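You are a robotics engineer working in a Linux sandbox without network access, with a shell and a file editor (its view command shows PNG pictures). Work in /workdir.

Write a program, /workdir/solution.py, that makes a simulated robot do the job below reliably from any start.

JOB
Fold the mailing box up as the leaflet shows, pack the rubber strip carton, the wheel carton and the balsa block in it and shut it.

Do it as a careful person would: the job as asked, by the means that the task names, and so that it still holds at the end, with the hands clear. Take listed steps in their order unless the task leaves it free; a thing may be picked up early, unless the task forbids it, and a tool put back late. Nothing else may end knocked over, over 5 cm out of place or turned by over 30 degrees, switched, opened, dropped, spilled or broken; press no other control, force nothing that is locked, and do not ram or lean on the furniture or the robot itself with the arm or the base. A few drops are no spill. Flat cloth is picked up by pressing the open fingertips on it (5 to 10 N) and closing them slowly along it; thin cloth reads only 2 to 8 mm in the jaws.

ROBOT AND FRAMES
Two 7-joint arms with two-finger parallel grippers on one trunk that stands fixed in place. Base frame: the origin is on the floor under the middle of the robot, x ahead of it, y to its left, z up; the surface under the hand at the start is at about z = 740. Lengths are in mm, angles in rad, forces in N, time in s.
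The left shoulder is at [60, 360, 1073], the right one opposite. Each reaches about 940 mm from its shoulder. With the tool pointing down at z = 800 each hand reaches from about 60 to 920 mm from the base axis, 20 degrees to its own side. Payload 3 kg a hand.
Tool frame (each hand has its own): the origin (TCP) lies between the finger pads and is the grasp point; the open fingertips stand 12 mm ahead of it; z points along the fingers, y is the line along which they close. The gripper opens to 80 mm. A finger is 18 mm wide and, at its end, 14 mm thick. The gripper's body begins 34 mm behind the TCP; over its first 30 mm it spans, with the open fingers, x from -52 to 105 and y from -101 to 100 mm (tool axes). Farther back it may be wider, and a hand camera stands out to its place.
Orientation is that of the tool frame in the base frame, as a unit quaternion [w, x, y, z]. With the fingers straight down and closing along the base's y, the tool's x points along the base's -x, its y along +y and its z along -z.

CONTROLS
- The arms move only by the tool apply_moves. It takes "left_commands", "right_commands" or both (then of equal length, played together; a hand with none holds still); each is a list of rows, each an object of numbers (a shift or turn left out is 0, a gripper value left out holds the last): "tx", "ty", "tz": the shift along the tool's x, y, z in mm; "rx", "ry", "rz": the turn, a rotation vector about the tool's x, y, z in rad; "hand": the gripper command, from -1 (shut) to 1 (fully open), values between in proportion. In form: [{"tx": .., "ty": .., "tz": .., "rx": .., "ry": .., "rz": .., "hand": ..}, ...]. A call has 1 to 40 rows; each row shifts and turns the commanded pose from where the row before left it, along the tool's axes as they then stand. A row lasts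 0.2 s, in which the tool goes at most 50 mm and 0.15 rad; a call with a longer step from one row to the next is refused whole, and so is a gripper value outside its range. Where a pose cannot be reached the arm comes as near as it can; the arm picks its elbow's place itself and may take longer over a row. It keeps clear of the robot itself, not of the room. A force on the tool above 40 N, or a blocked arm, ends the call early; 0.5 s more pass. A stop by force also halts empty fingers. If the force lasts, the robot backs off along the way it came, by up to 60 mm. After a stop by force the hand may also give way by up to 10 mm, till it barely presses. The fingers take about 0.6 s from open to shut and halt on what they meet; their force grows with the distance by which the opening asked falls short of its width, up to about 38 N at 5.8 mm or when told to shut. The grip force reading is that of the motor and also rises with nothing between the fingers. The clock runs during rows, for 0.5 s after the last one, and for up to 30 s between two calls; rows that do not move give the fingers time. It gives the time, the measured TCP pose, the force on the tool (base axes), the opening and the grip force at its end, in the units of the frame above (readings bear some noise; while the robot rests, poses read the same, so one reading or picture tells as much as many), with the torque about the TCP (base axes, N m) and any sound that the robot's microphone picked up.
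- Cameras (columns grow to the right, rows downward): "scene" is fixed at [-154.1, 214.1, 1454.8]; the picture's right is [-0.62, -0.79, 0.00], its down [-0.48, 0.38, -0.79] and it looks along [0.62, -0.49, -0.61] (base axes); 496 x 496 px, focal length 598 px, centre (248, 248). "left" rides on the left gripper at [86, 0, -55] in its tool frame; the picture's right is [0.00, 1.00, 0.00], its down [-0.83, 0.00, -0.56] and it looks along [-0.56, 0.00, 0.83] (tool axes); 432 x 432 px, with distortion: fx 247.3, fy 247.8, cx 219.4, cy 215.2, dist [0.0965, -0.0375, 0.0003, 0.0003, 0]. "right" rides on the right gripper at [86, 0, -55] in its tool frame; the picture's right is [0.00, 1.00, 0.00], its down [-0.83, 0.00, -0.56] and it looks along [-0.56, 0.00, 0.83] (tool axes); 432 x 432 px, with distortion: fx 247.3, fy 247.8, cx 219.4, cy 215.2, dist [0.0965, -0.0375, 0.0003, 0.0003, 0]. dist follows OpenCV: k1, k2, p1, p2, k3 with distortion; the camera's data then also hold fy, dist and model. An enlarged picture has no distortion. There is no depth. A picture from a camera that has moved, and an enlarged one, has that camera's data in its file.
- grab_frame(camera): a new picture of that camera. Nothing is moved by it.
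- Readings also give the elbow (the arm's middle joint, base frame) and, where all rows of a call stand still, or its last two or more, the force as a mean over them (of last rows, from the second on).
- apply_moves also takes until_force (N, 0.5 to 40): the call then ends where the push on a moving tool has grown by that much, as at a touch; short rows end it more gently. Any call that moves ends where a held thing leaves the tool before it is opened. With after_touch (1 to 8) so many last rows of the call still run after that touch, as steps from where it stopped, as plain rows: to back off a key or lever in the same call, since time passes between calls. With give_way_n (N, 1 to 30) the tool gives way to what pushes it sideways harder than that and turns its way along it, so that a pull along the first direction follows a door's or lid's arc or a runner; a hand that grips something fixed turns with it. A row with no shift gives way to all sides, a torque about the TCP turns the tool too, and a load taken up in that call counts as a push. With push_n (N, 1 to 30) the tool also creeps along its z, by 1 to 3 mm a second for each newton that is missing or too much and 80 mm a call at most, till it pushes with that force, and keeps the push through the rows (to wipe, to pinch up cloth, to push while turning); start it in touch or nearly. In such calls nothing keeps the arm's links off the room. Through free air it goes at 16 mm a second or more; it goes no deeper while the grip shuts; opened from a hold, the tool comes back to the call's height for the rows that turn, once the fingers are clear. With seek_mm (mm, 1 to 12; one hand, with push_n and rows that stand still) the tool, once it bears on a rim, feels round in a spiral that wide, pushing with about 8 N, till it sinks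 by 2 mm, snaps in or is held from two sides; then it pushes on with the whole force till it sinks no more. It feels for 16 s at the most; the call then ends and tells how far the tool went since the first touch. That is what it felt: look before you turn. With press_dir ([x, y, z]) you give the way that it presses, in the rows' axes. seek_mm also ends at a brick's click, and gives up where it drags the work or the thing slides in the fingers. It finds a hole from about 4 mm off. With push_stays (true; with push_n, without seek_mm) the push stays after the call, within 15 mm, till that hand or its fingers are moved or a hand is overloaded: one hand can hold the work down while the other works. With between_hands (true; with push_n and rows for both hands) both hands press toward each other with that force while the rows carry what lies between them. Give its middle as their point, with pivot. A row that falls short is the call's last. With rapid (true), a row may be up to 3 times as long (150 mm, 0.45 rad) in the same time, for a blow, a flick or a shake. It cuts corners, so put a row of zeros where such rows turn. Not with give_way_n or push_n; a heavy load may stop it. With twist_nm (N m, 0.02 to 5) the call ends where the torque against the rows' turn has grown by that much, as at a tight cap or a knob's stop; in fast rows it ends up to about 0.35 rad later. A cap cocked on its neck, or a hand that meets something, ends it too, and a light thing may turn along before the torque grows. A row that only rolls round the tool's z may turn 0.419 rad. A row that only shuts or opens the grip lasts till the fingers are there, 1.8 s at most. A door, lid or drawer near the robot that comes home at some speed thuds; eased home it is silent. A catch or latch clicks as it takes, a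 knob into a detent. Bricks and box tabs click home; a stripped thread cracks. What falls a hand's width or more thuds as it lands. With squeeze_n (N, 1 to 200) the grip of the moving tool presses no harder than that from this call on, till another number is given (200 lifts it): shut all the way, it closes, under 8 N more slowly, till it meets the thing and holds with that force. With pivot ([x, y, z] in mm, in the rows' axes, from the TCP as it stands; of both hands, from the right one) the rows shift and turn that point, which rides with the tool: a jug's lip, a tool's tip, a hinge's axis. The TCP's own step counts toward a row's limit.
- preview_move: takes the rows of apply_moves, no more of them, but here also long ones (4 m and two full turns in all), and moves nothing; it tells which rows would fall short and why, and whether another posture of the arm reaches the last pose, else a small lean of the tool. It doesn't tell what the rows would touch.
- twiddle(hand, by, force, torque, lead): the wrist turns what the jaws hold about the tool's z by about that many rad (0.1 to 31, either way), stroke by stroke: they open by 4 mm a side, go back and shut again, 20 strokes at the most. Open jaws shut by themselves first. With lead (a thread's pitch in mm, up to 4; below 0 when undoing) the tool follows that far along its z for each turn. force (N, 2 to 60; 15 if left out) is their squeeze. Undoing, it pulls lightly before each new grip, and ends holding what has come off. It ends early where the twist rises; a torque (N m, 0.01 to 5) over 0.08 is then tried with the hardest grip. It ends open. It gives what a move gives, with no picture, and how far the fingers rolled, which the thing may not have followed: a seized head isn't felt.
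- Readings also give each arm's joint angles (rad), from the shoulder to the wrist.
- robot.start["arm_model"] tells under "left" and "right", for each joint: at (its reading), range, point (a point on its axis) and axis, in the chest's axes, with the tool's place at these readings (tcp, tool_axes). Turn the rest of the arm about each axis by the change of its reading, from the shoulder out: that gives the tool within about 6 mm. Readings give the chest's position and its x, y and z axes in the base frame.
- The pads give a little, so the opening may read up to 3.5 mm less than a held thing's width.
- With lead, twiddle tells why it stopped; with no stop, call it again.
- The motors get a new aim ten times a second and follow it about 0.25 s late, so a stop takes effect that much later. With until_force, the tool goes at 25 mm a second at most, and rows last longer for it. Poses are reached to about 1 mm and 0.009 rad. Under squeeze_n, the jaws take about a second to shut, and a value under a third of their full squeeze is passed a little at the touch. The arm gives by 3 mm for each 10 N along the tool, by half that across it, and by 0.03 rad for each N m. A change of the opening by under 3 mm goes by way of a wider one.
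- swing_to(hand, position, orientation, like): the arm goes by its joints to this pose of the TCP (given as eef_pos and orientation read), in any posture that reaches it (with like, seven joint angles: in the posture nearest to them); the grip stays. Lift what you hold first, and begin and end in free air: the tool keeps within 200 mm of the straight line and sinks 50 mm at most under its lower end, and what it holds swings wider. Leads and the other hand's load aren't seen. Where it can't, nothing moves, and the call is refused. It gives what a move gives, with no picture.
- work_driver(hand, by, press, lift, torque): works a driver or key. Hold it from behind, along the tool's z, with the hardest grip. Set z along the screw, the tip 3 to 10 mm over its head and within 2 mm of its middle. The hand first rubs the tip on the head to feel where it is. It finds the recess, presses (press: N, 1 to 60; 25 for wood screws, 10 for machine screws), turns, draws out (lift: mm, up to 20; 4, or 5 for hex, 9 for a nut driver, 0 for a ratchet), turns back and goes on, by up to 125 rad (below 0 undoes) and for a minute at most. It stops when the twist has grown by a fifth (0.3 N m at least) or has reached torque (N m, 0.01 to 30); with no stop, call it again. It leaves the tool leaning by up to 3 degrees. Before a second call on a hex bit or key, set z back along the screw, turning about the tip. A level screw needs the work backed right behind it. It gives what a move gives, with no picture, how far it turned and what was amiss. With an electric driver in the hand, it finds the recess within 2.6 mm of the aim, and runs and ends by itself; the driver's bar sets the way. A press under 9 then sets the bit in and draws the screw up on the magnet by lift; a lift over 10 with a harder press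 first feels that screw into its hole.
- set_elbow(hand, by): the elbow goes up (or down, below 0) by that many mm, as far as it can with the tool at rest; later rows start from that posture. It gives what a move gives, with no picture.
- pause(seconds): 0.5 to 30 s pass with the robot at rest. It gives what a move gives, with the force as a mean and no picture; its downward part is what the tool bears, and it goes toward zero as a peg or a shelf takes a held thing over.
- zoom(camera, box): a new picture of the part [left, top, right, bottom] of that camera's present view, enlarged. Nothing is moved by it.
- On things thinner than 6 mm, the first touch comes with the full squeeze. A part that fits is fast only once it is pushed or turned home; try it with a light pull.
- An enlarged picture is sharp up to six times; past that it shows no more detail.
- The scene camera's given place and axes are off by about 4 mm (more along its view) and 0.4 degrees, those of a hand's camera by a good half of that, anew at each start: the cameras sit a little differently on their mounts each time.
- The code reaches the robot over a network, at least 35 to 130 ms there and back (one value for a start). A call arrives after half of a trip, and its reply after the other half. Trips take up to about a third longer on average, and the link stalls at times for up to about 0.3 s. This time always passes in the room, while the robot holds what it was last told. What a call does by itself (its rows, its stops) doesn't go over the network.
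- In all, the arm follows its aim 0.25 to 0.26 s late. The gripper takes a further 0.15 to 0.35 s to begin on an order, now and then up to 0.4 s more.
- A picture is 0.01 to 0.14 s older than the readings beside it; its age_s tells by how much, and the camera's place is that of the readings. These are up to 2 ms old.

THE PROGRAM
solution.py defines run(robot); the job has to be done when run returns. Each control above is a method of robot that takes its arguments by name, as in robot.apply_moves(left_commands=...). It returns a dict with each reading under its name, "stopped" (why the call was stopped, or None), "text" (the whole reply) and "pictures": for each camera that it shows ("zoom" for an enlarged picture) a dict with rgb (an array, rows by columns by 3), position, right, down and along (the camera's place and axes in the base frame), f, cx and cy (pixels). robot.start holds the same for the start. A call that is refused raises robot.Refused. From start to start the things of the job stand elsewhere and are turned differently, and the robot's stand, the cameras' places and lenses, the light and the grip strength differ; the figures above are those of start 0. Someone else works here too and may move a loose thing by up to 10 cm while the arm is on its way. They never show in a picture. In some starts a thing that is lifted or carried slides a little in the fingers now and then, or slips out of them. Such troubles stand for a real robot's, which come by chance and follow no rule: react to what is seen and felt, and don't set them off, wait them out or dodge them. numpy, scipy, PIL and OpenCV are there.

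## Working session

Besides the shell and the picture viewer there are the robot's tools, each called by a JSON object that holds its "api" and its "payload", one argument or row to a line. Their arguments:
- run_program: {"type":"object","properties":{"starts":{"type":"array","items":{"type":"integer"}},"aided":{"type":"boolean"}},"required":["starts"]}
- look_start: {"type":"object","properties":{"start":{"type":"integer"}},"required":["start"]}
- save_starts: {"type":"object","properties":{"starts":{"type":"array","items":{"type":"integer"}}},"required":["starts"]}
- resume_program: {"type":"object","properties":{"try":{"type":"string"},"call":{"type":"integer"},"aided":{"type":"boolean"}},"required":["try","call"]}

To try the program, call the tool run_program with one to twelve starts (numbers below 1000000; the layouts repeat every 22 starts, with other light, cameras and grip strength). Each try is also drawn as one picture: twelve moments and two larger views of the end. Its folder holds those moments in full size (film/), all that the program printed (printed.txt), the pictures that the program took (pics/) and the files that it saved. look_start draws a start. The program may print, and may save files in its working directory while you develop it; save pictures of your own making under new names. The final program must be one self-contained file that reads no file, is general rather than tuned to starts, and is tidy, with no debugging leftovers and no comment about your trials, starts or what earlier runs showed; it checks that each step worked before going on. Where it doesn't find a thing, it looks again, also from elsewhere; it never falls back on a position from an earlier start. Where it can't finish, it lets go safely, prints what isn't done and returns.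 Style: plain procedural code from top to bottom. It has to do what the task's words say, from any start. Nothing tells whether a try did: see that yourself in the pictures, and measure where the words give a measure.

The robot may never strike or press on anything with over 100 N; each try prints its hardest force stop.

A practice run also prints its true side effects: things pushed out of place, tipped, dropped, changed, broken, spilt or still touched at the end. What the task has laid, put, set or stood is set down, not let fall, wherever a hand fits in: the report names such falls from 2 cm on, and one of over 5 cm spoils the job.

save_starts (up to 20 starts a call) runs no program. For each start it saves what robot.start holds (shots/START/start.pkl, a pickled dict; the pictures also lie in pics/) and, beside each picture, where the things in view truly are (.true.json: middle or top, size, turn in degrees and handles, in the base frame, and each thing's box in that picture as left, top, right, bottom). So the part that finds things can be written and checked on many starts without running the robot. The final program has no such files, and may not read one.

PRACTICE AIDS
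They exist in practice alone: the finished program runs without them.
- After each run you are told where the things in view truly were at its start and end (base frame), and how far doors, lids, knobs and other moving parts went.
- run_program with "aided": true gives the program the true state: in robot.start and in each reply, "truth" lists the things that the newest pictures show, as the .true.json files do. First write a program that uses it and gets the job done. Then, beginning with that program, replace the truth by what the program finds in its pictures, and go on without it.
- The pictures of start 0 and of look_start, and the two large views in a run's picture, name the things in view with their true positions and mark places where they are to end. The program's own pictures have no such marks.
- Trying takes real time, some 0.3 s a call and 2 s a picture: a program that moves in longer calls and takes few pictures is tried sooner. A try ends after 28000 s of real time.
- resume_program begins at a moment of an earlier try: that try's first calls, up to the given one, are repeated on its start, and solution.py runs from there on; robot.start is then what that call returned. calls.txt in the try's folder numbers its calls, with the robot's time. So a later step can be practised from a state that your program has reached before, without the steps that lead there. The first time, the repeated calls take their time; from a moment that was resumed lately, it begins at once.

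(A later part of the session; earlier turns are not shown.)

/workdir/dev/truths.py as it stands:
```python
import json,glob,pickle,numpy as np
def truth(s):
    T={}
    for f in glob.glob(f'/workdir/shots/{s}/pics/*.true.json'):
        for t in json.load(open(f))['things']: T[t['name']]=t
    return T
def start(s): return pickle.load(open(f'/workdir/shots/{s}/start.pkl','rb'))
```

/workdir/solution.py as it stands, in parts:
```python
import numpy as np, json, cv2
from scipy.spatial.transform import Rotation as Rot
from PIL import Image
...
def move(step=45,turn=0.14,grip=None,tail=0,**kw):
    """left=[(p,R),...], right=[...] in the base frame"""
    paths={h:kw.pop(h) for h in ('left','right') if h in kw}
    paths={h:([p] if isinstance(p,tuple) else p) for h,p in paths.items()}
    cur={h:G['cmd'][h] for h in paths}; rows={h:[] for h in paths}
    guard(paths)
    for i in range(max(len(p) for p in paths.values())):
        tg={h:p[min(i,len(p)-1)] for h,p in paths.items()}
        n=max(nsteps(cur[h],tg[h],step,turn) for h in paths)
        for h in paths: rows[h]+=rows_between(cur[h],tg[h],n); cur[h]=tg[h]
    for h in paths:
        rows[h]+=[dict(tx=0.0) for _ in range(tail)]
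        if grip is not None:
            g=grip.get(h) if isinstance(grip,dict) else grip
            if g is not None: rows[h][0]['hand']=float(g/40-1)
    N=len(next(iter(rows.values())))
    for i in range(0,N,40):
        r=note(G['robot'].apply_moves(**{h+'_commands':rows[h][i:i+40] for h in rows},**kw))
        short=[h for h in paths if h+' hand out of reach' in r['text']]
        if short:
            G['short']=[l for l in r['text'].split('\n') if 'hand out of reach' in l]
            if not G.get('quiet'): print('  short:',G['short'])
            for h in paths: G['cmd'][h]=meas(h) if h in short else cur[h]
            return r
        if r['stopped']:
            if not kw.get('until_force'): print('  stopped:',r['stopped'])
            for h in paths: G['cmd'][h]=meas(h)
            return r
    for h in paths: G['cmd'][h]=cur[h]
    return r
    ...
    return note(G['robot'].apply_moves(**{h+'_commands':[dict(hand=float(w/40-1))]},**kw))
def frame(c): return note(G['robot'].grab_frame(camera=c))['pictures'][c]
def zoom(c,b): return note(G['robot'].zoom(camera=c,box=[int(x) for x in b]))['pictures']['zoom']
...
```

```bash
cd /workdir; cat dev/e10.py dev/e11.py dev/e14.py; for r in 032 033 034; do echo "== $r"; cut -c1-120 runs/${r}_start9/printed.txt | grep -v '^  gap' | sed -E 's/ (LBE|RBE|LS|RS)=[0-9]*//g' | awk '/^t:/{exit} {print}' | head -44; done; tail -14 runs/034_start9/solution.py
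```

```text
def run(robot):
    init(robot); G['B']=(V(0,0,740),Rz(0)); G['quiet']=True
    rng=np.random.default_rng(1); log=[]
    def rec(tag):
        r=G['r']; log.append(dict(tag=tag,t=r['t'],short=G.pop('short',None),**{h:dict(q=r[h+'_joint angles'],p=r[h+'_eef_pos'],o=r[h+'_orientation'],e=r[h+'_elbow']) for h in ('left','right')}))
    def rnd(h):
        s=1 if h=='left' else -1
        az=np.radians(s*rng.uniform(20,160)); t=np.radians(rng.uniform(0,1)**1.5*40)
        return rv(t*V(-np.sin(az),np.cos(az),0))@Rz(-s*rng.uniform(-20,150))@DOWN
    rec('start')
    move(left=W((480,250,150),Rz(-90)@DOWN),right=W((480,-250,150),Rz(90)@DOWN),grip=0); rec('free')
    for h in ('left','right'):
        r=note(robot.set_elbow(hand=h,by=-120)); rec('elbow')
    for k in range(3):
        move(left=W((490,250,150),Rz(-90)@DOWN),right=W((490,-250,150),Rz(90)@DOWN),tail=3); rec('free')
        move(left=W((430,150,150),Rz(-90)@DOWN),right=W((430,-150,150),Rz(90)@DOWN)); rec('free')
    for k in range(60):
        h,o=('left','right') if k%2 else ('right','left'); s=1 if o=='left' else -1
        p=V(rng.uniform(380,600),rng.uniform(-80,150)*s,140)
        a=np.radians(-s*rng.uniform(35,145)); q=p+V(np.cos(a),np.sin(a),0)*330; q[0]=np.clip(q[0],300,640); q[2]+=rng.uniform(-10,40)
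        Ro,Rh=rnd(o),rnd(h)
        pc,Rc=G['cmd'][o]; ph,Rhc=G['cmd'][h]
        move(**{o:[(pc+V(0,70*s,0),Rc),W(p,Ro)],h:[(ph-V(0,70*s,0),Rhc),W(q,Rh)]},step=100,turn=0.3,rapid=True); rec('free')
        move(**{h:W(p+V(0,0,q[2]-p[2]),Rh)},step=49); rec('near')
    json.dump(log,open('arms.json','w'))
def run(robot):
    init(robot); frame('left'); rebox()
    RH=lean(90,15); RR=face(-90); h='right'
    take_wall('left',-1,30,RH); ang()
    carry('left',-1,30,RH,490,165,0)
    move(left=tipat(-96.5,30,16.5,RH),step=2.5); st('left','down'); ang()
    o=V(-50,-79,0); u=V(0,-1,0); L=97
    P=lambda uu,z: edge_pose(o,u,RR,uu,z)
    move(**{h:[P(L+8,70),P(L+8,4)]},grip=0)
    move(**{h:[P(L+7,-1),P(L-4,-1)]},step=2); st(h,'edge')
    e=(inbox(meas(h)[0])-o)@u-9-L; print('edge off by',e); L+=e
    move(**{h:[P(L*C(a)-7.5,L*S(a)-1) for a in (0,2,5,10,15,20,25,30)]},step=7); st(h,'up'); ang(); st('left')
    move(**{h:[P(L+2,L*S(30)),P(L+6,4)]},step=15); ang('rest')
    move(**{h:[P(L+4,-0.5),P(L-4,-0.5)]},step=3.5); st(h,'edge')
    Q=lambda a:edge_pose(o+V(np.interp(a,[50,90],[0,40]),0,0),u,RR,L*C(a)-np.interp(a,[0,35,60,90],[5,6,4,0]),max(-0.5,L*S(a)-np.interp(a,[0,4,35,60,90],[0,7,8,12,13])))
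    move(**{h:[Q(a) for a in (4,10,20,30,40,50)]},step=12); st(h,'50'); ang()
    move(**{h:[Q(a) for a in (60,75,90)]},step=15); st(h,'90'); ang()
    for A in (((-75,37,-5),(-55,38,5)),((-35,39,15),(-12,39,25)),((10,23,25),(28,25,25)),((45,28,25),(60,30,25)),((75,30,25),(90,30,25))):
        move(**{h:[roll_pose(x,RR,psi,r) for psi,r,x in A]},step=10); st(h,A[-1][0]); ang(); state()
    for push in (5,8):
        move(**{h:roll_pose(25,RR,90,30,push)},step=2); st(h,push); ang()
    move(**{h:[roll_pose(25,RR,90,30,-8),tipat(25,-45,90,RR)]},step=15); ang('rest')
    move(right=W((-30,-230,150),RR)); grip('left',45); rise('left',100); ang('free'); overview()
def run(robot):
    init(robot); frame('left'); rebox(); G['B']=(G['B'][0],Rz(0)); h='right'; print(G['B'][0])
    RH=face(-90)
    move(right=tipat(25,148,110,RH),grip=80); press(h,25,148,RH,w=80); state()
    fold_up('left',V(-92,243,0),V(-1,0,0),face(90),37.5,top=112); state(); st(h)
    move(left=[tipat(-120,330,90,face(90)),tipat(-35,330,90,face(90))])
    fold_up('left',V(-35,272,0),V(0,1,0),face(90),38); state()
    move(left=[tipat(-35,330,90,face(90)),tipat(140,330,90,face(90))])
    rise(h); press(h,-25,148,RH,w=80)
    fold_up('left',V(92,243,0),V(1,0,0),face(90),37.5,top=112); state()
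    rise(h,100); move(right=W((0,-150,200),face(-90))); overview()
== 032
edge r p=[  -2.9 -186.7   12.5] F=[ 0.8 -8.5  2.3] w=0.2 
edge off by -1.1000000000000085
up r p=[  -3.8 -126.2   98.6] F=[ 1.5 -3.2  2.6] w=0.2 
     LFE=88 RFE=81 FW=57 WT=13 IW=11 box [0. 0. 1.] yaw 0.0 tilt 0
    rest LFE=84 RFE=81 FW=25 WT=3 IW=1 box [0. 0. 1.] yaw 0.0 tilt 0
2nd r p=[  -4.5 -124.5   82.3] F=[-1.2 -1.9  2.3] w=0.2 
     LFE=88 RFE=81 FW=64 WT=10 IW=7 box [1. 1. 1.] yaw 1.0 tilt 0
open r p=[  -4.3 -125.1   83.2] F=[ 1.1 -1.7  3.1] w=43.3 
     LFE=89 RFE=85 FW=78 WT=11 IW=8 box [1. 1. 1.] yaw 1.0 tilt 0
(77, 20, 10, 29) r p=[  -4.9 -115.8   85.6] F=[-1.2 -2.7 -0.9] w=43.0 
     LFE=89 RFE=88 FW=86 WT=7 IW=4 box [1. 1. 2.] yaw 1.0 tilt 0
(80, 35, 13, 27) r p=[  -4.7 -102.9   82. ] F=[-0.2 -2.6  5.4] w=43.2 
     LFE=90 RFE=93 FW=91 WT=15 IW=11 box [1. 1. 1.] yaw 1.0 tilt 0
(82, 52, 16, 26) r p=[ -5.  -92.5  74.3] F=[-1.4  0.1  8.5] w=43.9 
     LFE=90 RFE=100 FW=91 WT=38 IW=13 box [1. 1. 1.] yaw 1.0 tilt 0
(84, 68, 20, 26) r p=[ -4.9 -85.9  62.4] F=[-1.8 -0.4  6.7] w=43.8 
     LFE=90 RFE=107 FW=90 WT=63 IW=13 box [1. 1. 1.] yaw 1.0 tilt 0
(86, 80, 25, 26) r p=[ -5.  -83.9  55. ] F=[-4.  -2.  10.7] w=43.5 
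     LFE=90 RFE=106 FW=91 WT=88 IW=9 box [1. 1. 1.] yaw 1.0 tilt 0
34 r p=[ -3.6 -78.2  55.8] F=[-2.2 -5.4 21.6] w=42.4 
     LFE=90 RFE=103 FW=91 WT=92 IW=10 box [1. 1. 1.] yaw 1.0 tilt 0
  stopped: stopped in row 3 (right hand): the force on the tool passed its limit at 42 N (the readings are from after th
22 r p=[ -2.  -74.2  56.1] F=[ 0.8 -0.4  3.4] w=44.9 
     LFE=90 RFE=97 FW=90 WT=91 IW=8 box [2. 1. 2.] yaw 1.0 tilt 0
6 r p=[ -5.  -72.6  17.3] F=[-0.5  2.7  1.7] w=42.4 
     LFE=90 RFE=92 FW=90 WT=97 IW=54 box [ 0. -2.  1.] yaw 0.0 tilt 0
shut r p=[ -4.5 -76.5  16.2] F=[ 1.7 -1.7  1.5] w=9.3 
     LFE=90 RFE=90 FW=90 WT=72 IW=108 box [ 0. -1.  1.] yaw 0.0 tilt 0
    rest LFE=90 RFE=90 FW=90 WT=76 IW=102 box [0. 0. 1.] yaw 0.0 tilt 0
  SOUND 160.0 heard: click, click
47 r p=[ -4.4 -75.4  61. ] F=[ 0.2 -1.   6.2] w=0.0 
     LFE=90 RFE=90 FW=90 WT=81 IW=98 box [0. 0. 1.] yaw 0.0 tilt 0
44 r p=[ -4.4 -75.2  60.8] F=[-2.3  0.2 13. ] w=0.0 
     LFE=90 RFE=90 FW=90 WT=81 IW=98 box [0. 0. 1.] yaw 0.0 tilt 0
41 r p=[ -4.3 -74.6  60.3] F=[-4.1 -3.4 20.6] w=0.0 
     LFE=90 RFE=91 FW=91 WT=86 IW=94 box [0. 0. 1.] yaw 0.0 tilt 0
52 r p=[ -5.1 -76.8  62. ] F=[ 0.7  0.  -0.4] w=0.0 
     LFE=90 RFE=90 FW=89 WT=86 IW=93 box [0. 0. 1.] yaw 0.0 tilt 0
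    free LFE=90 RFE=90 FW=89 WT=86 IW=93 box [1. 1. 1.] yaw 0.0 tilt 0
16 things
     RFE=90 FW=89 WT=86 IW=93 box [0. 0. 1.] yaw 0.0 tilt 0
== 033
edge r p=[  -3.  -186.8   12.5] F=[ 0.6 -8.9  2.9] w=0.2 
2nd r p=[  -4.5 -124.2   86.9] F=[-0.7 -2.7  0.3] w=0.2 
     LFE=88 RFE=81 FW=63 WT=8 IW=6 box [1. 1. 1.] yaw 1.0 tilt 0
open r p=[  -4.  -124.2   89. ] F=[-0.1 -3.   5.2] w=43.0 
     LFE=89 RFE=85 FW=77 WT=10 IW=7 box [1. 1. 1.] yaw 1.0 tilt 0
(77, 20, 10, 34) r p=[  -5.3 -114.    93.6] F=[-0.3 -2.  -0.9] w=43.4 
     LFE=90 RFE=89 FW=87 WT=7 IW=5 box [1. 1. 3.] yaw 1.0 tilt 1
(81, 35, 13, 33) r p=[ -4.7 -97.5  88.3] F=[-1.7 -4.8  4.6] w=42.8 
     LFE=92 RFE=94 FW=91 WT=18 IW=13 box [1. 1. 1.] yaw 1.0 tilt 0
(83, 52, 16, 32) r p=[ -4.9 -85.7  80.9] F=[-0.9 -0.3  5.8] w=43.5 
     LFE=91 RFE=101 FW=91 WT=42 IW=13 box [1. 1. 1.] yaw 1.0 tilt 0
(85, 66, 22, 32) r p=[ -5.  -79.2  67.2] F=[-1.8  0.5  5.7] w=43.4 
     LFE=90 RFE=107 FW=91 WT=67 IW=12 box [1. 1. 1.] yaw 1.0 tilt 0
(86, 76, 30, 32) r p=[ -4.5 -76.5  59.6] F=[-1.9 -1.3  8. ] w=42.7 
     LFE=90 RFE=103 FW=91 WT=87 IW=11 box [1. 1. 1.] yaw 1.0 tilt 0
34 r p=[ -4.1 -74.2  51.2] F=[-0.9 -1.7 12.4] w=43.2 
     LFE=90 RFE=96 FW=91 WT=97 IW=15 box [1. 1. 1.] yaw 1.0 tilt 0
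27 r p=[ -4.1 -72.3  42.1] F=[0.8 2.2 7.7] w=44.2 
     LFE=90 RFE=93 FW=91 WT=98 IW=30 box [1. 1. 1.] yaw 1.0 tilt 0
18 r p=[ -5.5 -70.8  30.6] F=[-0.9  2.3  3.2] w=44.0 
     LFE=90 RFE=92 FW=90 WT=98 IW=43 box [1. 1. 1.] yaw 1.0 tilt 0
6 r p=[ -5.4 -70.6  17.3] F=[0.4 3.3 1.4] w=44.3 
     LFE=90 RFE=91 FW=90 WT=98 IW=51 box [1. 0. 1.] yaw 1.0 tilt 0
shut r p=[ -4.5 -76.8  17. ] F=[ 0.4 -3.7  0.7] w=8.9 
     LFE=90 RFE=90 FW=90 WT=72 IW=109 box [ 1. -1.  1.] yaw 0.0 tilt 0
    rest LFE=90 RFE=90 FW=90 WT=70 IW=108 box [ 1. -1.  1.] yaw 0.0 tilt 0
42 r p=[ -4.3 -74.9  61.9] F=[-4.1 -6.4 19.8] w=0.0 
     LFE=90 RFE=90 FW=90 WT=70 IW=108 box [ 1. -1.  1.] yaw 0.0 tilt 0
52 r p=[ -5.3 -75.5  62.6] F=[-0.2 -0.2  0. ] w=0.0 
     LFE=90 RFE=90 FW=90 WT=70 IW=107 box [ 1. -1.  1.] yaw 0.0 tilt 0
    free LFE=90 RFE=90 FW=90 WT=70 IW=107 box [ 1. -1.  2.] yaw 0.0 tilt 0
16 things
     RFE=90 FW=90 WT=70 IW=107 box [0. 0. 2.] yaw 0.0 tilt 0
== 034
start r p=[ -4.7 -76.7  16.9] F=[ 1.3 -4.2  1. ] w=9.0 
      [90.0, 71.6, 108.6, 88.3] 22.7 [ 1. -1.  1.] 0
5N r p=[ -4.6 -76.4  17.1] F=[ 2.5 -5.8 -1.1] w=9.4 
      [89.8, 76.0, 104.1, 88.6] 5.2 [1. 0. 2.] 0
200N r p=[ -4.7 -76.4  17.2] F=[ 1.7 -3.2 -1.3] w=9.1 
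      [89.7, 76.4, 104.0, 88.6] 23.1 [1. 0. 2.] 0
('tilt', 8) r p=[ -4.9 -76.6  18.1] F=[ 2.3 -1.3  0.2] w=10.8 
      [89.7, 76.0, 104.4, 88.6] 23.3 [ 1. -1.  2.] 0
  SOUND 160.4 heard: click, click
('tilt', -4) r p=[ -3.9 -75.3  17.7] F=[ 1.4 -5.4 -0.3] w=9.6 
      [90.5, 80.3, 100.2, 88.8] 23.4 [1. 1. 2.] 0
('tilt', 8) r p=[ -5.4 -76.7  18.2] F=[-0.7 -0.6  0. ] w=10.7 
      [89.5, 80.3, 100.2, 88.8] 23.0 [0. 0. 2.] 1
('tilt', -4) r p=[ -4.1 -75.7  18.1] F=[ 1.  -4.6 -1.4] w=9.2 
      [90.5, 80.4, 100.1, 88.8] 22.8 [1. 0. 2.] 0
open r p=[ -4.6 -75.8  17.8] F=[-0.4 -0.4  0. ] w=30.2 
      [89.4, 80.2, 98.8, 88.8] 0.1 [1. 0. 2.] 0
    """closing along the box's y, leaning outward by t; the inner finger's corner (1 far, 0 gap side) at u outward of the front crease"""
    R=Rx(t)@face(cam); d=Rx(t)@V(0,1,0); p=V(x,-79-u,z)-d*(w/2+13.3*corner)
    return tipat(*p,R)
def rep(tag):
    T={t['name'].replace('mailing box ',''):t for t in G['last'].get('truth',[])}
    st('right',tag); print('     ',[T[k]['now'] for k in ('front wall','wall top','inner wall','right side') if k in T],G['r']['right_grasp_force'],inbox(T['mailing box']['centre']),T['mailing box']['tilt'])
def run(robot):
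    init(robot); G['B']=(V(490,165,740),Rz(0)); h='right'; X=-5
    frame('right'); rep('start')
    P=lambda y,z,t=0: tipat(X,y,z,Rx(t)@face(180))
    move(**{h:P(-76,5.5)},squeeze_n=5,tail=4); rep('5N')
    move(**{h:P(-76,5.5)},squeeze_n=200,grip=0,tail=4); rep('200N')
    for t in (8,-4,8,-4): move(**{h:P(-76,5.5,t)},turn=0.06); rep(('tilt',t))
    grip(h,30); rep('open')
```

```bash
mkdir -p /workdir/src && cd /workdir/src && cat > a_base.py <<'E'
"""Fold the mailing box, pack the two cartons and the balsa block in it and shut it.

Lengths are in mm and angles in degrees unless said otherwise. A pose is (position, rotation matrix).
The box's frame stands on the table under the middle of the bottom panel, with y toward the lid.
A step that goes wrong raises RuntimeError; the hands then back off, look again and repeat it.
"""
import heapq

import cv2
import numpy as np
from scipy.optimize import least_squares
from scipy.spatial.transform import Rotation

TABLE = 740.0
TIP = 12.3                  # from the TCP to the fingertips
CARD = 3.0
HOVER = 130.0               # fingertip height between steps
UP = np.array([0.0, 0.0, 1.0])
SIDE = {"left": 1, "right": -1}
OTHER = {"left": "right", "right": "left"}

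S = {}                      # the robot, its last readings and all that is known of the table


# ---------------------------------------------------------------- geometry

def vec(*values):
    return np.array(values, float)


def sin(degrees):
    return np.sin(np.radians(degrees))


def cos(degrees):
    return np.cos(np.radians(degrees))


def heading(azimuth):
    return vec(cos(azimuth), sin(azimuth), 0)


def turn(axis, degrees):
    return Rotation.from_rotvec(np.radians(degrees) * np.asarray(axis, float)).as_matrix()


def tool(camera, lean=0, toward=0):
    """Fingers down, the camera on the side of one azimuth, the wrist leaning toward another."""
    return turn(heading(toward + 90), lean) @ turn(UP, camera - 180) @ np.diag([-1.0, 1, -1])


def frame(place=None):
    """The pose of a place (x, y, yaw) on the table; the box's if none is given."""
    x, y, yaw = S["box"] if place is None else place
    return vec(x, y, TABLE), turn(UP, yaw)


def to_base(points, place=None):
    origin, axes = frame(place)
    return np.asarray(points, float) @ axes.T + origin


def to_box(points, place=None):
    origin, axes = frame(place)
    return (np.asarray(points, float) - origin) @ axes


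def tips_at(point, rotation, place=None):
    """The TCP pose that puts the middle of the fingertips at a point; both are given in the box's frame."""
    return to_base(vec(*point) - TIP * rotation[:, 2], place), frame(place)[1] @ rotation


def raised(pose, by):
    return pose[0] + by * UP, pose[1]


def half_width(rotation, direction):
    """How far the shut fingertips reach from their middle in a direction."""
    return 9 * abs(rotation[:, 0] @ direction) + 13.3 * abs(rotation[:, 1] @ direction)


def rotation_vector(matrix):
    return Rotation.from_matrix(matrix).as_rotvec()

E
cat > b_arm.py <<'E'

# ---------------------------------------------------------------- the arms' shape

LINKS = [(0, 0, 0), (0, 0, -1), (0, 316, 1), (82.5, 0, 1), (-82.5, 384, -1), (0, 0, 1), (88, 0, 1)]
JOINT_SIGN = vec(1, 1, 1, -1, 1, -1, 1)
JOINT_LOW = vec(-2.86, -1.72, -2.86, 0.1, -2.86, -0.57, -3.64)
JOINT_HIGH = vec(2.86, 1.72, 2.86, 3.03, 2.86, 3.12, 2.07)
JOINT_SEED = vec(-1.33, 0.47, 1.51, 2.56, -0.77, 0.7, -0.77)
# Balls that fill an arm: link, centre in that link's frame, radius. The last two are the fingers.
BALLS = np.array(
    [(2, 0, 0, -60, 58), (2, 0, 0, -110, 60), (2, 82, 60, 0, 56), (2, 82, 20, 0, 56),
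     (3, 0, 0, 20, 56), (3, 0, 0, 60, 56), (3, -82, 100, 0, 58), (3, -82, 60, 0, 56),
     (4, 0, 30, 0, 52), (4, 0, 80, 0, 50), (4, 0, 0, -220, 56), (4, 0, 45, -180, 45),
     (4, 0, 75, -135, 34), (4, 0, 85, -90, 33), (4, 0, 90, -50, 34), (4, 0, -10, 0, 52),
     (5, 88, 36, 0, 46), (5, 88, 0, 0, 46), (5, 88, -20, 0, 45), (5, 44, 0, 0, 48), (6, 0, 0, 75, 46)]
    + [(7, 0, y, z, 25) for y in (-81, -49, -16, 16, 49, 81) for z in (-59, -80)]
    + [(7, -38, 0, -60, 19), (7, -38, 0, -76, 19), (7, 86, 0, -58, 22), (7, 60, 0, -72, 14), (7, 38, 0, -85, 14),
       (7, 0, 0, -22, 22), (7, 0, 0, 0, 16)], float)
BALL_LINK = BALLS[:, 0].astype(int)


def link_frames(hand, joints):
    """The frames of the seven links and of the tool. The left arm is the right one's mirror image."""
    at = np.eye(4)
    at[:3, 3] = 60, -360, 1073
    frames = []
    for (a, d, twist), angle in zip(LINKS, joints * JOINT_SIGN + [0, 0, 0, 0, 0, np.pi, 0]):
        flat, c, s = 1.0 - abs(twist), np.cos(angle), np.sin(angle)
        at = at @ np.array([[c, -s, 0, a], [s * flat, c * flat, -twist, -d * twist],
                            [s * twist, c * twist, flat, d * flat], [0, 0, 0, 1]])
        frames.append(at)
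    frames = np.array(frames + [at @ np.array([[-1, 0, 0, 0], [0, -1, 0, 0], [0, 0, 1, 207.0], [0, 0, 0, 1]])])
    if hand == "left":
        frames[:, 1, :] *= -1
        frames[7, :3, 1] *= -1
    return frames


def balls_of(hand, joints):
    frames = link_frames(hand, joints)[BALL_LINK]
    return np.einsum("nij,nj->ni", frames[:, :3, :3], BALLS[:, 1:4]) + frames[:, :3, 3]


def arm_gap(one, other):
    """The least gap between two arms; either may be a stack of postures."""
    apart = np.linalg.norm(one[..., :, None, :] - other[..., None, :, :], axis=-1)
    return (apart - BALLS[:, 4, None] - BALLS[:, 4]).min()


def swivel_of(hand, frames):
    """How far the elbow is swung outward from upright."""
    shoulder, elbow, wrist = frames[[0, 3, 5], :3, 3]
    along = (wrist - shoulder) / np.linalg.norm(wrist - shoulder)
    out = vec(-along[1], along[0], 0) / np.hypot(along[0], along[1])
    return np.degrees(np.arctan2((elbow - shoulder) @ out * SIDE[hand], (elbow - shoulder) @ np.cross(along, out)))


def joints_for(hand, pose, joints, swivel=None):
    """Damped inverse kinematics from a nearby posture. Gives the joints and whether they reach the pose."""
    for _ in range(60):
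        frames = link_frames(hand, joints)
        shift, spin = (pose[0] - frames[7, :3, 3]) / 1000, rotation_vector(pose[1] @ frames[7, :3, :3].T)
        far, askew = np.linalg.norm(shift), np.linalg.norm(spin)
        swing = 0 if swivel is None else np.radians(swivel - swivel_of(hand, frames))
        if far < 0.0004 and askew < 0.002 and abs(swing) < 0.02:
            break
        axes = frames[:7, :3, 2] * JOINT_SIGN[:, None] * -SIDE[hand]
        jacobian = np.r_[np.cross(axes, frames[7, :3, 3] - frames[:7, :3, 3]).T / 1000, axes.T]
        inverse = jacobian.T @ np.linalg.inv(jacobian @ jacobian.T + 1e-4 * np.eye(6))
        change = inverse @ np.r_[shift, spin] / max(1, far / 0.05, askew / 0.2)
        if swivel is not None:
            along, upper = frames[5, :3, 3] - frames[0, :3, 3], frames[3, :3, 3] - frames[0, :3, 3]
            way = np.cross(along / np.linalg.norm(along), upper) * -SIDE[hand]
            slope = np.r_[np.cross(axes[:3], upper) @ way / (way @ way), 0, 0, 0, 0]
            free = slope - inverse @ jacobian @ slope
            change += free * np.clip(swing, -0.15, 0.15) / max(slope @ free, 0.02)
        joints = np.clip(joints + change, JOINT_LOW, JOINT_HIGH)
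    return joints, far < 0.002 and askew < 0.01


def posture_for(hand, pose, swivel):
    """Joints for a pose with the elbow up, found without a nearby posture."""
    joints = JOINT_SEED.copy()
    frames = link_frames(hand, joints)
    wanted, has = pose[0] - frames[0, :3, 3], frames[7, :3, 3] - frames[0, :3, 3]
    joints[0] -= SIDE[hand] * (np.arctan2(wanted[1], wanted[0]) - np.arctan2(has[1], has[0]))
    x = link_frames(hand, joints)[7, :3, :3].T @ pose[1][:, 0]
    middle = (JOINT_LOW[6] + JOINT_HIGH[6]) / 2
    joints[6] = (joints[6] - SIDE[hand] * np.arctan2(x[1], x[0]) - middle + np.pi) % (2 * np.pi) - np.pi + middle
    joints, reached = joints_for(hand, pose, np.clip(joints, JOINT_LOW, JOINT_HIGH), swivel)
    if not reached and abs(joints[6] - middle) > JOINT_HIGH[6] - middle - 0.02:
        joints[6] = 2 * middle - joints[6]
        joints, reached = joints_for(hand, pose, joints, swivel)
    return joints, reached

E
cat > c_model.py <<'E'

# ---------------------------------------------------------------- the box and the things

# Each panel of the flat blank: its parent, a point of its crease, the azimuth from the crease outward, its outline.
PANELS = {
    "bottom": (None, (0, 0), 0, [(-96.5, -79), (96.5, -79), (96.5, 79), (-96.5, 79)]),
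    "front wall": ("bottom", (0, -79), -90, [(-98, -79), (-98, -124.5), (98, -124.5), (98, -79)]),
    "wall top": ("front wall", (0, -124.5), -90, [(-94, -124.5), (-94, -130.7), (94, -130.7), (94, -124.5)]),
    "inner wall": ("wall top", (0, -130.7), -90, [(-94, -130.7), (-91, -174.6), (91, -174.6), (94, -130.7)]),
    "back wall": ("bottom", (0, 79), 90, [(-96.5, 79), (-96.5, 124), (96.5, 124), (96.5, 79)]),
    "lid": ("back wall", (0, 124), 90, [(-92, 124), (-92, 272), (92, 272), (92, 124)]),
    "flap": ("lid", (0, 272), 90, [(-88, 272), (-76, 310), (76, 310), (88, 272)]),
}
SIDES = {-1: "left side", 1: "right side"}
WINGS = {-1: "left wing", 1: "right wing"}
EARS = {(-1, -1): "left front ear", (1, -1): "right front ear", (-1, 1): "left back ear", (1, 1): "right back ear"}
for sx in (-1, 1):
    PANELS[SIDES[sx]] = ("bottom", (96.5 * sx, 0), 90 - 90 * sx,
                         [(x * sx, y) for x, y in ((96.5, -75.6), (141.5, -75.6), (141.5, 75.6), (96.5, 75.6))])
    PANELS[WINGS[sx]] = ("lid", (92 * sx, 0), 90 - 90 * sx,
                         [(x * sx, y) for x, y in ((92, 131), (110, 137), (123, 151), (129.5, 171), (129.5, 252), (92, 266))])
    for sy, end in ((-1, 135), (1, 128)):
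        PANELS[EARS[sx, sy]] = (SIDES[sx], (0, 75.6 * sy), 90 * sy,
                                [(x * sx, y * sy) for x, y in ((99.7, 75.6), (99.7, end), (130, end), (140, end - 20), (140, 75.6))])

# Each thing to pack: its size and its place in the box.
THINGS = {
    "rubber strip carton": ((70, 45, 28), (-42, 22)),
    "wheel carton": ((55, 45, 26), (46, 22)),
    "balsa block": ((75, 35, 25), (6, -30)),
}


def panel_frames(angles):
    """For each panel, the rotation and shift that take it from the flat blank to where it is folded."""
    frames = {"bottom": (np.eye(3), np.zeros(3))}
    for name, (parent, crease, outward, _) in PANELS.items():
        if parent:
            rotation, shift = frames[parent]
            fold, pivot = turn(heading(outward - 90), angles[name]), vec(*crease, CARD / 2)
            frames[name] = rotation @ fold, rotation @ (pivot - fold @ pivot) + shift
    return frames


def lies_flat(name):
    return name is None or abs(S["angles"][name]) < 3 and lies_flat(PANELS[name][0])


def inside(outline, points):
    """Which points lie within a convex outline."""
    corners = np.array(outline, float)
    edges, rays = np.roll(corners, -1, 0) - corners, points[..., None, :2] - corners
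    crossed = edges[:, 0] * rays[..., 1] - edges[:, 1] * rays[..., 0]
    return (crossed >= 0).all(-1) | (crossed <= 0).all(-1)

E
cat > d_plan.py <<'E'

# ---------------------------------------------------------------- planning

CELL = 4.0                  # the maps of the table: cell size, first corner, cells along x and y
MAP_CORNER = vec(60, -900)
MAP_SHAPE = (290, 450)
PARK = {hand: (vec(300, 620 * side, 1100), tool(120 * side)) for hand, side in SIDE.items()}


def map_at(grid, points):
    cells = np.round((points[..., :2] - MAP_CORNER) / CELL).astype(int)
    return grid[np.clip(cells[..., 0], 0, MAP_SHAPE[0] - 1), np.clip(cells[..., 1], 0, MAP_SHAPE[1] - 1)]


def block_gap(points, centre, axes, half):
    return np.linalg.norm(np.maximum(abs((points - centre) @ axes) - half, 0), axis=-1)


def room_gap(balls, spare=()):
    """The least gap of an arm's postures to all around it, apart from the panels and things in spare."""
    radius = BALLS[:, 4]
    gaps = [(balls[..., :-2, 2] - radius[:-2] - TABLE).min()]
    for height, away in S["clutter"]:
        gaps.append((np.hypot(map_at(away, balls), np.maximum(balls[..., 2] - TABLE - height, 0)) - radius).min())
    for side in SIDE.values():
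        gaps.append((block_gap(balls, vec(60, 360 * side, 900), np.eye(3), vec(85, 85, 230)) - radius)[..., 4:].min())
    for name, place in S["things"].items():
        if name not in spare:
            gaps.append((block_gap(balls, *frame(place), THINGS[name][0] / vec(2, 2, 1)) - radius).min())
    if S["box"] is not None:
        in_box = to_box(balls)
        for name, (rotation, shift) in panel_frames(S["angles"]).items():
            if name not in spare and not lies_flat(name):
                low, high = np.min(PANELS[name][3], 0), np.max(PANELS[name][3], 0)
                middle = rotation @ vec(*(low + high) / 2, CARD / 2) + shift
                gap = block_gap(in_box, middle, rotation, vec(*(high - low) / 2, CARD / 2)) - radius
                gaps.append(gap[..., :-2].min() + 12)       # the box is known closely, so it needs less room
    return min(gaps)


def postures(hand, option):
    """The ways in which an arm goes through an option's poses: each with its merit, first joints and balls."""
    ways = []
    if option.get("hand", hand) != hand:
        return ways
    if max(np.linalg.norm(p - 207 * r[:, 2] - vec(60, 360 * SIDE[hand], 1073)) for p, r in option["poses"]) > 810:
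        return ways
    for swivel in (15, 35, 55, 75):
        joints, reached = posture_for(hand, option["poses"][0], swivel)
        path = [joints]
        for pose in option["poses"][1:]:
            if reached:
                joints, reached = joints_for(hand, pose, joints)
                path.append(joints)
        path = np.array(path)
        margin = min((path - JOINT_LOW).min(), (JOINT_HIGH - path).min(), (path[:, 3].min() - 0.6) / 2)
        if reached and margin > 0.04:
            balls = np.array([balls_of(hand, joints) for joints in path])
            room = room_gap(balls, option.get("spare", ()))
            if room > 2:
                merit = 100 * min(margin, 0.3) + 2 * min(room, 14) - 0.05 * abs(swivel - 40) - option.get("cost", 0)
                ways.append((merit, path[0], balls))
    return ways


def choose(works, holds=None):
    """The best option for a working hand and for the other one, which is parked if it has nothing to hold."""
    best = None
    for hand, other in OTHER.items():
        working = [(way, option) for option in works for way in postures(hand, option)]
        others = holds or [{"poses": [PARK[other]]}]
        holding = [(way, option) for option in others for way in postures(other, option)] if working else []
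        for work_way, work in working:
            for hold_way, hold in holding:
                merit = work_way[0] + hold_way[0]
                if best is None or merit + 35 > best[0]:
                    gap = arm_gap(work_way[2][:, None], hold_way[2])
                    if gap > 10 and (best is None or merit + min(gap, 35) > best[0]):
                        best = (merit + min(gap, 35), dict(work, hand=hand, joints=work_way[1]),
                                dict(hold, hand=other, joints=hold_way[1]))
    if best is None:
        raise RuntimeError("no posture of the arms reaches there")
    return best[1:]


def swing_path(hand, start, end):
    """The balls along a swing by the joints, or None where it is unsafe or the robot would refuse it."""
    path = np.array([balls_of(hand, joints) for joints in np.linspace(start, end, int(abs(end - start).max() / 0.06) + 2)])
    tcp = path[:, -1]
    line = tcp[-1] - tcp[0]
    share = np.clip((tcp - tcp[0]) @ line / max(line @ line, 1), 0, 1)
    if np.linalg.norm(tcp - tcp[0] - share[:, None] * line, axis=1).max() > 185:
        return None
    lowest = min(tcp[0, 2], tcp[-1, 2])
    if tcp[:, 2].min() < max(lowest - 40, min(lowest - 5, TABLE + 100)):
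        return None
    return path if room_gap(path) > min(20, room_gap(path[[0, -1]]) - 3) else None


def route(goals, barred):
    """The shortest list of swings that brings the hands to their goals with the arms clear of each other."""
    stops = {}
    for hand in SIDE:
        here = (pose_of(hand), joints_of(hand))
        stops[hand] = [here, goals.get(hand, here)]
        for pose, joints in stops[hand][:2]:
            high = raised(pose, max(TABLE + 340 - pose[0][2], 60))
            for via in (high, ((high[0] + PARK[hand][0]) / 2, high[1]), (PARK[hand][0], high[1])):
                joints, reached = joints_for(hand, via, joints, 40)
                if reached:
                    stops[hand].append((via, joints))
        stops[hand].append((PARK[hand], posture_for(hand, PARK[hand], 35)[0]))
    balls = {hand: [balls_of(hand, joints) for _, joints in stops[hand]] for hand in SIDE}
    first = tuple(int(hand not in goals) for hand in SIDE)
    paths, done, queue = {}, set(), [(0, first, first, [])]
    while queue:
        cost, state, before, swings = heapq.heappop(queue)
        if state in done:
            continue
        if swings:
            hand = swings[-1][0]
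            k = list(SIDE).index(hand)
            leg = (hand, before[k], state[k])
            if leg not in paths:
                paths[leg] = swing_path(hand, stops[hand][before[k]][1], stops[hand][state[k]][1])
            path, still = paths[leg], balls[OTHER[hand]][state[1 - k]]
            ends = [balls[hand][before[k]], balls[hand][state[k]]]
            if path is None or arm_gap(path, still) < max(8, min(35, arm_gap(np.array(ends), still) - 3)):
                continue
        if state == (1, 1):
            return swings
        done.add(state)
        for k, hand in enumerate(SIDE):
            for n, (pose, joints) in enumerate(stops[hand]):
                if n != state[k] and (hand, *np.round(pose[0] / 10)) not in barred:
                    after = (n, state[1]) if k == 0 else (state[0], n)
                    length = 1 + abs(joints - stops[hand][state[k]][1]).max()
                    heapq.heappush(queue, (cost + length + 1e-6 * len(queue), after, state, swings + [(hand, pose, joints)]))
    raise RuntimeError("no safe way for the arms")

E
cat > e_move.py <<'E'

# ---------------------------------------------------------------- moving

def call(control, **arguments):
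    reply = getattr(S["robot"], control)(**arguments)
    S["readings"].update(reply)
    S["clicks"] += sum(line.count("click") for line in reply["text"].split("\n") if "heard" in line)
    return reply


def pose_of(hand):
    w, x, y, z = S["readings"][hand + "_orientation"]
    return vec(*S["readings"][hand + "_eef_pos"]), Rotation.from_quat([x, y, z, w]).as_matrix()


def joints_of(hand):
    return vec(*S["readings"][hand + "_joint angles"])


def width_of(hand):
    return S["readings"][hand + "_grip_width"]


def tips_of(hand):
    position, rotation = pose_of(hand)
    return to_box(position + TIP * rotation[:, 2])


def force_on(hand):
    return vec(*S["readings"][hand + "_ft_force"]) @ frame()[1]


def move(hand, poses, step=45.0, grip=None, rest=0, **options):
    """Takes a hand straight through poses, in rows of at most step. Tells whether it ended at a touch."""
    position, rotation = S["aim"][hand]
    joints, still = joints_of(hand), balls_of(OTHER[hand], joints_of(OTHER[hand]))
    least = min(4, arm_gap(balls_of(hand, joints), still) - 2)
    rows = []
    for pose in poses:
        shift, spin = pose[0] - position, rotation_vector(rotation.T @ pose[1])
        count = int(max(np.linalg.norm(shift) / step, np.linalg.norm(spin) / 0.14)) + 1
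        for _ in range(count):
            rows.append(dict(zip(("tx", "ty", "tz", "rx", "ry", "rz"), np.r_[shift @ rotation, spin] / count)))
            position, rotation = position + shift / count, rotation @ Rotation.from_rotvec(spin / count).as_matrix()
            joints = joints_for(hand, (position, rotation), joints)[0]
            if arm_gap(balls_of(hand, joints), still) < least:
                raise RuntimeError("the arms would touch")
    rows = [{key: float(value) for key, value in row.items()} for row in rows] + [{"tx": 0.0} for _ in range(rest)]
    if grip is not None:
        rows[0]["hand"] = grip / 40 - 1
    for first in range(0, len(rows), 40):
        reply = call("apply_moves", **{hand + "_commands": rows[first:first + 40]}, **options)
        if reply["stopped"] or "out of reach" in reply["text"]:
            S["aim"][hand] = pose_of(hand)
            if "until_force" in options and reply["stopped"] and "limit" not in reply["stopped"]:
                return True
            if reply["stopped"] or np.linalg.norm(pose_of(hand)[0] - position) > 4:
                S["aim"][OTHER[hand]] = pose_of(OTHER[hand]) if reply["stopped"] else S["aim"][OTHER[hand]]
                raise RuntimeError(f"the {hand} hand did not get through: {reply['stopped'] or 'out of reach'}")
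            return False
    S["aim"][hand] = position, rotation
    return False


def set_grip(hand, width, **options):
    call("apply_moves", **{hand + "_commands": [{"hand": width / 40 - 1}]}, **options)


def lift(hand, height=HOVER):
    """Straight up till the fingertips are at least this high."""
    by = TABLE + height + TIP - S["aim"][hand][0][2]
    if by > 1:
        move(hand, [raised(S["aim"][hand], min(by, 12)), raised(S["aim"][hand], by)])


def go(*options):
    """Swings the hands of chosen options to their first poses."""
    barred = set()
    while True:
        goals = {option["hand"]: (option["poses"][0], option["joints"]) for option in options
                 if abs(option["joints"] - joints_of(option["hand"])).max() > 0.06
                 or np.linalg.norm(option["poses"][0][0] - S["aim"][option["hand"]][0]) > 10}
        if not goals:
            return
        for hand, pose, joints in route(goals, barred):
            x, y, z, w = Rotation.from_matrix(pose[1]).as_quat().tolist()
            try:
                reply = call("swing_to", hand=hand, position=pose[0].tolist(), orientation=[w, x, y, z], like=joints.tolist())
            except S["robot"].Refused:
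                barred.add((hand, *np.round(pose[0] / 10)))
                break
            S["aim"][hand] = pose_of(hand) if reply["stopped"] else pose
            if reply["stopped"]:
                raise RuntimeError(f"the {hand} arm was stopped: {reply['stopped']}")
        else:
            return

E
cat > x_survey.py <<'E'
import pickle
def snap(hand,tag):
    r=call('grab_frame',camera=hand); p=dict(r['pictures'][hand]); p['joints']={h:joints_of(h) for h in SIDE}; p['hand']=hand; p['tag']=tag; p['width']=width_of(hand)
    S['log'].append(p)
    for t in r.get('truth',[]): S['T'][t['name']]=t
def view_option(point,camera,height,place,lean=21,cost=0,hand=None):
    R=tool(camera,lean,camera+180)
    o={'poses':[tips_at(vec(*point,height)-R@vec(86,0,-55-TIP),R,place)],'cost':cost}
    if hand: o['hand']=hand
    return o
def run(robot):
    S.update(robot=robot,readings=dict(robot.start),clicks=0,box=None,things={},angles={n:0.0 for n in PANELS},clutter=[(280,np.zeros(MAP_SHAPE))],log=[],T={})
    for t in robot.start.get('truth',[]): S['T'][t['name']]=t
    S['aim']={h:pose_of(h) for h in SIDE}
    for h in SIDE: lift(h,340)
    Z=(0,0,0)
    a,b=choose([view_option((540,300),90,560,Z,hand='left')],[view_option((540,-330),-90,560,Z,hand='right')]); go(a,b)
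    snap('left','high'); snap('right','high')
    t=S['T']['mailing box']; S['box']=vec(*t['centre'][:2],t['yaw'])
    for h,y in (('left',110),('right',-60)):
        for cams in ((90*SIDE[h],),(0,180)):
            try:
                go(*choose([view_option((x,y+d),c,440,None,hand=h,cost=abs(x)/20+abs(d)/20) for c in cams for x in (0,-70,70) for d in (0,70*SIDE[h])])); snap(h,'close')
            except RuntimeError as e: print(h,cams,e)
    print('t',S['readings']['t'])
    pickle.dump(dict(pics=S['log'],T=S['T']),open('survey.pkl','wb'))
E
cat > mk <<'E'
#!/bin/sh
cd /workdir/src; cat "$@" > /workdir/solution.py
E
chmod +x mk; ./mk a_base.py b_arm.py c_model.py d_plan.py e_move.py x_survey.py
cat > fake.py <<'E'
# a kinematic stand-in for the robot, to try planning offline
import sys; sys.path.insert(0,'/workdir/dev')
from truths import *
class Fake:
    class Refused(Exception): pass
    def __init__(s,n,ns):
        s.start=start(n); s.ns=ns; s.r={k:v for k,v in s.start.items() if k!='pictures'}; s.start['truth']=list(truth(n).values()); s.n=0; s.log=[]
    def put(s,h,q):
        ns=s.ns; F=ns['link_frames'](h,q)[7]; x,y,z,w=ns['Rotation'].from_matrix(F[:3,:3]).as_quat()
        s.r.update({h+'_joint angles':list(q),h+'_eef_pos':list(F[:3,3]),h+'_orientation':[w,x,y,z]})
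    def rep(s): return dict(s.r,stopped=None,text='',pictures={'left':{},'right':{}})
    def swing_to(s,hand,position,orientation,like): s.put(hand,np.array(like)); s.log.append(hand[0]); s.r['t']+=2; return s.rep()
    def grab_frame(s,camera): return s.rep()
    def apply_moves(s,**k):
        ns=s.ns
        for h in ('left','right'):
            q=np.array(s.r[h+'_joint angles']); F=ns['link_frames'](h,q)[7]; p,R=F[:3,3],F[:3,:3]
            for row in k.get(h+'_commands',[]):
                p=p+R@[row.get(a,0) for a in('tx','ty','tz')]; R=R@ns['Rotation'].from_rotvec([row.get(a,0) for a in('rx','ry','rz')]).as_matrix(); q,ok=ns['joints_for'](h,(p,R),q); s.r['t']+=0.2
                if not ok: print('unreached',h,p)
            s.put(h,q)
        return s.rep()
E
cat > /tmp/t1.py <<'E'
import sys,time,os; sys.path.insert(0,'/workdir/src'); os.chdir('/tmp')
from fake import *
ns={}; exec(open('/workdir/solution.py').read(),ns)
for n in range(22):
    t=time.time(); f=Fake(n,ns)
    try: ns['run'](f)
    except RuntimeError as e: print('ERR',e)
    print(n,''.join(f.log),round(time.time()-t,1),np.round(f.start['left_eef_pos']),np.round(f.start['right_eef_pos']))
E
python /tmp/t1.py | grep -v '^t '
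```

```text
0 rlrrllllrr 1.7 [586. -18. 986.] [ 418. -530. 1077.]
1 rllrlrlrlrr 1.5 [ 627.  252. 1006.] [ 484. -251. 1013.]
2 llrrlrlrlrr 1.5 [ 453.  280. 1001.] [ 584. -136.  989.]
3 llrrlrlrlrr 1.5 [561. 172. 976.] [ 486. -252.  988.]
4 rllrrlllrlr 1.9 [ 482.  -50. 1012.] [ 418. -534. 1003.]
5 llrrlrlrlrr 1.7 [ 590.  278. 1001.] [ 590. -164.  990.]
6 rllrrlllrlr 1.7 [ 409.  -40. 1057.] [ 391. -546.  995.]
7 llrrlrlrlrr 1.4 [ 454.  254. 1026.] [ 637. -174. 1016.]
8 llrrlrlrlrr 1.5 [566. 209. 989.] [ 540. -220. 1063.]
9 rllrlrlrlrr 1.6 [ 576.  303. 1052.] [ 551. -244. 1054.]
10 rllrrllllrr 1.6 [ 558.  -33. 1025.] [ 422. -522.  999.]
11 llrrlrlrlrr 1.5 [ 501.  312. 1042.] [ 493. -154. 1018.]
12 rllrrllllrr 1.7 [ 476.  -94. 1039.] [ 385. -551. 1012.]
13 llrrlrlrlrrrr 1.6 [ 583.  350. 1066.] [ 534. -163. 1081.]
14 llrrlrllrrr 1.4 [ 524.  283. 1037.] [ 556. -127. 1081.]
15 rllrlrlrlrr 1.7 [481. 259. 981.] [ 558. -184. 1040.]
16 llrrlrllrrr 1.3 [ 522.  313. 1077.] [ 582. -150.  992.]
17 llrrrllrlrr 2.0 [ 494.  215. 1073.] [ 533. -183. 1007.]
18 rllrrllllrr 1.5 [ 481.  -63. 1029.] [ 433. -464. 1060.]
19 llrrrllrlrr 2.1 [ 590.  190. 1035.] [ 538. -171. 1036.]
20 rllrrllllrr 1.4 [ 481.  -66. 1010.] [ 404. -536. 1008.]
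21 llrrlrllrrr 1.5 [537. 232. 980.] [ 630. -152. 1052.]
```

```bash
cat > /tmp/t2.py <<'E'
import sys,time,os; sys.path.insert(0,'/workdir/src'); os.chdir('/tmp')
from fake import *
ns={}; exec(open('/workdir/solution.py').read(),ns)
np.set_printoptions(precision=2,suppress=True,linewidth=150)
f=Fake(9,ns); sw=f.swing_to
def s2(hand,position,orientation,like): print(hand,np.round(position),np.array(like),'from',np.array(f.r[hand+'_joint angles'])); return sw(hand,position,orientation,like)
f.swing_to=s2
ns['run'](f)
E
python /tmp/t2.py
```

```text
right [ 300. -620. 1100.] [ 0.03 -0.86 -0.71  2.56 -0.53  1.33 -0.35] from [ 0.13 -0.15  0.1   2.18  0.01  1.11  0.22]
left [ 540.  239. 1278.] [-1.17  0.51  1.96  1.62 -0.76  1.96 -0.88] from [ 0.08 -0.1   0.03  2.13  0.    1.11  0.11]
left [ 540.  239. 1218.] [-1.28  0.5   1.97  1.81 -0.73  1.8  -0.85] from [-1.17  0.51  1.96  1.62 -0.76  1.96 -0.88]
right [ 540. -269. 1218.] [-1.4   0.51  2.03  1.84 -0.74  1.78 -0.89] from [ 0.03 -0.86 -0.71  2.56 -0.53  1.33 -0.35]
left [ 560.  219. 1098.] [-1.13  0.54  1.75  2.   -0.83  1.54 -0.81] from [-1.28  0.5   1.97  1.81 -0.73  1.8  -0.85]
right [ 300. -620. 1100.] [-2.66  1.27  2.22  2.51 -0.87  1.67 -1.06] from [-1.4   0.51  2.03  1.84 -0.74  1.78 -0.89]
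left [ 506.  286. 1098.] [-2.07  0.72  2.31  2.55 -0.79  0.87 -2.51] from [-1.13  0.54  1.75  2.   -0.83  1.54 -0.81]
right [ 389. -256. 1129.] [-1.7   0.79  2.41  2.39 -0.68  1.74 -0.5 ] from [-2.66  1.27  2.22  2.51 -0.87  1.67 -1.06]
left [ 300.  620. 1100.] [-2.66  1.27  2.22  2.51 -0.87  1.67 -1.06] from [-2.07  0.72  2.31  2.55 -0.79  0.87 -2.51]
right [ 478.  108. 1098.] [ 0.23  0.68  1.02  1.3  -0.66  1.82 -0.28] from [-1.7   0.79  2.41  2.39 -0.68  1.74 -0.5 ]
right [ 488.  117. 1098.] [-0.24  0.57  1.4   1.8  -0.97  1.25 -1.61] from [ 0.23  0.68  1.02  1.3  -0.66  1.82 -0.28]
t 22.8
```

```bash
cd /workdir/src; sed -i 's/PARK = {hand: (vec(300, 620 \* side, 1100), tool(120 \* side))/PARK = {hand: (vec(440, 600 * side, 1120), tool(90 * side))/' d_plan.py; ./mk a_base.py b_arm.py c_model.py d_plan.py e_move.py x_survey.py; cat >> /tmp/t2.py <<'E'
a=np.array([0.08,-0.1,0.03,2.13,0,1.11,0.11]); b=np.array([-1.28,0.5,1.97,1.81,-0.73,1.8,-0.85])
for q in np.linspace(a,b,6): print(ns['balls_of']('left',q)[-1], ns['room_gap'](ns['balls_of']('left',q)))
print(ns['posture_for']('left',ns['PARK']['left'],35))
E
python /tmp/t2.py
```

```text
left [ 540.  239. 1278.] [-1.17  0.51  1.96  1.62 -0.76  1.96 -0.88] from [ 0.08 -0.1   0.03  2.13  0.    1.11  0.11]
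left [ 540.  239. 1218.] [-1.28  0.5   1.97  1.81 -0.73  1.8  -0.85] from [-1.17  0.51  1.96  1.62 -0.76  1.96 -0.88]
right [ 440. -600. 1120.] [ 0.63 -0.69 -0.99  2.26 -0.57  1.34 -0.09] from [ 0.13 -0.15  0.1   2.18  0.01  1.11  0.22]
right [ 540. -269. 1218.] [-1.4   0.51  2.03  1.84 -0.74  1.78 -0.89] from [ 0.63 -0.69 -0.99  2.26 -0.57  1.34 -0.09]
left [ 560.  219. 1098.] [-1.13  0.54  1.75  2.   -0.83  1.54 -0.81] from [-1.28  0.5   1.97  1.81 -0.73  1.8  -0.85]
right [ 440. -600. 1120.] [-2.33  0.89  2.08  2.24 -0.75  1.48 -1.52] from [-1.4   0.51  2.03  1.84 -0.74  1.78 -0.89]
left [ 506.  286. 1098.] [-2.07  0.72  2.31  2.55 -0.79  0.87 -2.51] from [-1.13  0.54  1.75  2.   -0.83  1.54 -0.81]
left [ 440.  600. 1120.] [-2.33  0.89  2.08  2.24 -0.75  1.48 -1.52] from [-2.07  0.72  2.31  2.55 -0.79  0.87 -2.51]
right [ 478.  108. 1098.] [ 0.23  0.68  1.02  1.3  -0.66  1.82 -0.28] from [-2.33  0.89  2.08  2.24 -0.75  1.48 -1.52]
right [ 488.  117. 1098.] [-0.24  0.57  1.4   1.8  -0.97  1.25 -1.61] from [ 0.23  0.68  1.02  1.3  -0.66  1.82 -0.28]
t 20.8
[ 576.52  302.97 1092.53] 56.526132222893466
[ 563.77  269.17 1052.11] 16.10961976551289
[ 551.42  241.04 1034.16] -1.8350418262580206
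[ 545.4   220.42 1052.74] 16.738179906005826
[ 545.49  216.44 1113.91] 77.90740752604142
[ 539.61  240.42 1214.97] 167.4077859506626
(array([-2.59,  0.62,  2.2 ,  2.27, -0.51,  1.3 , -1.71]), np.True_)
```

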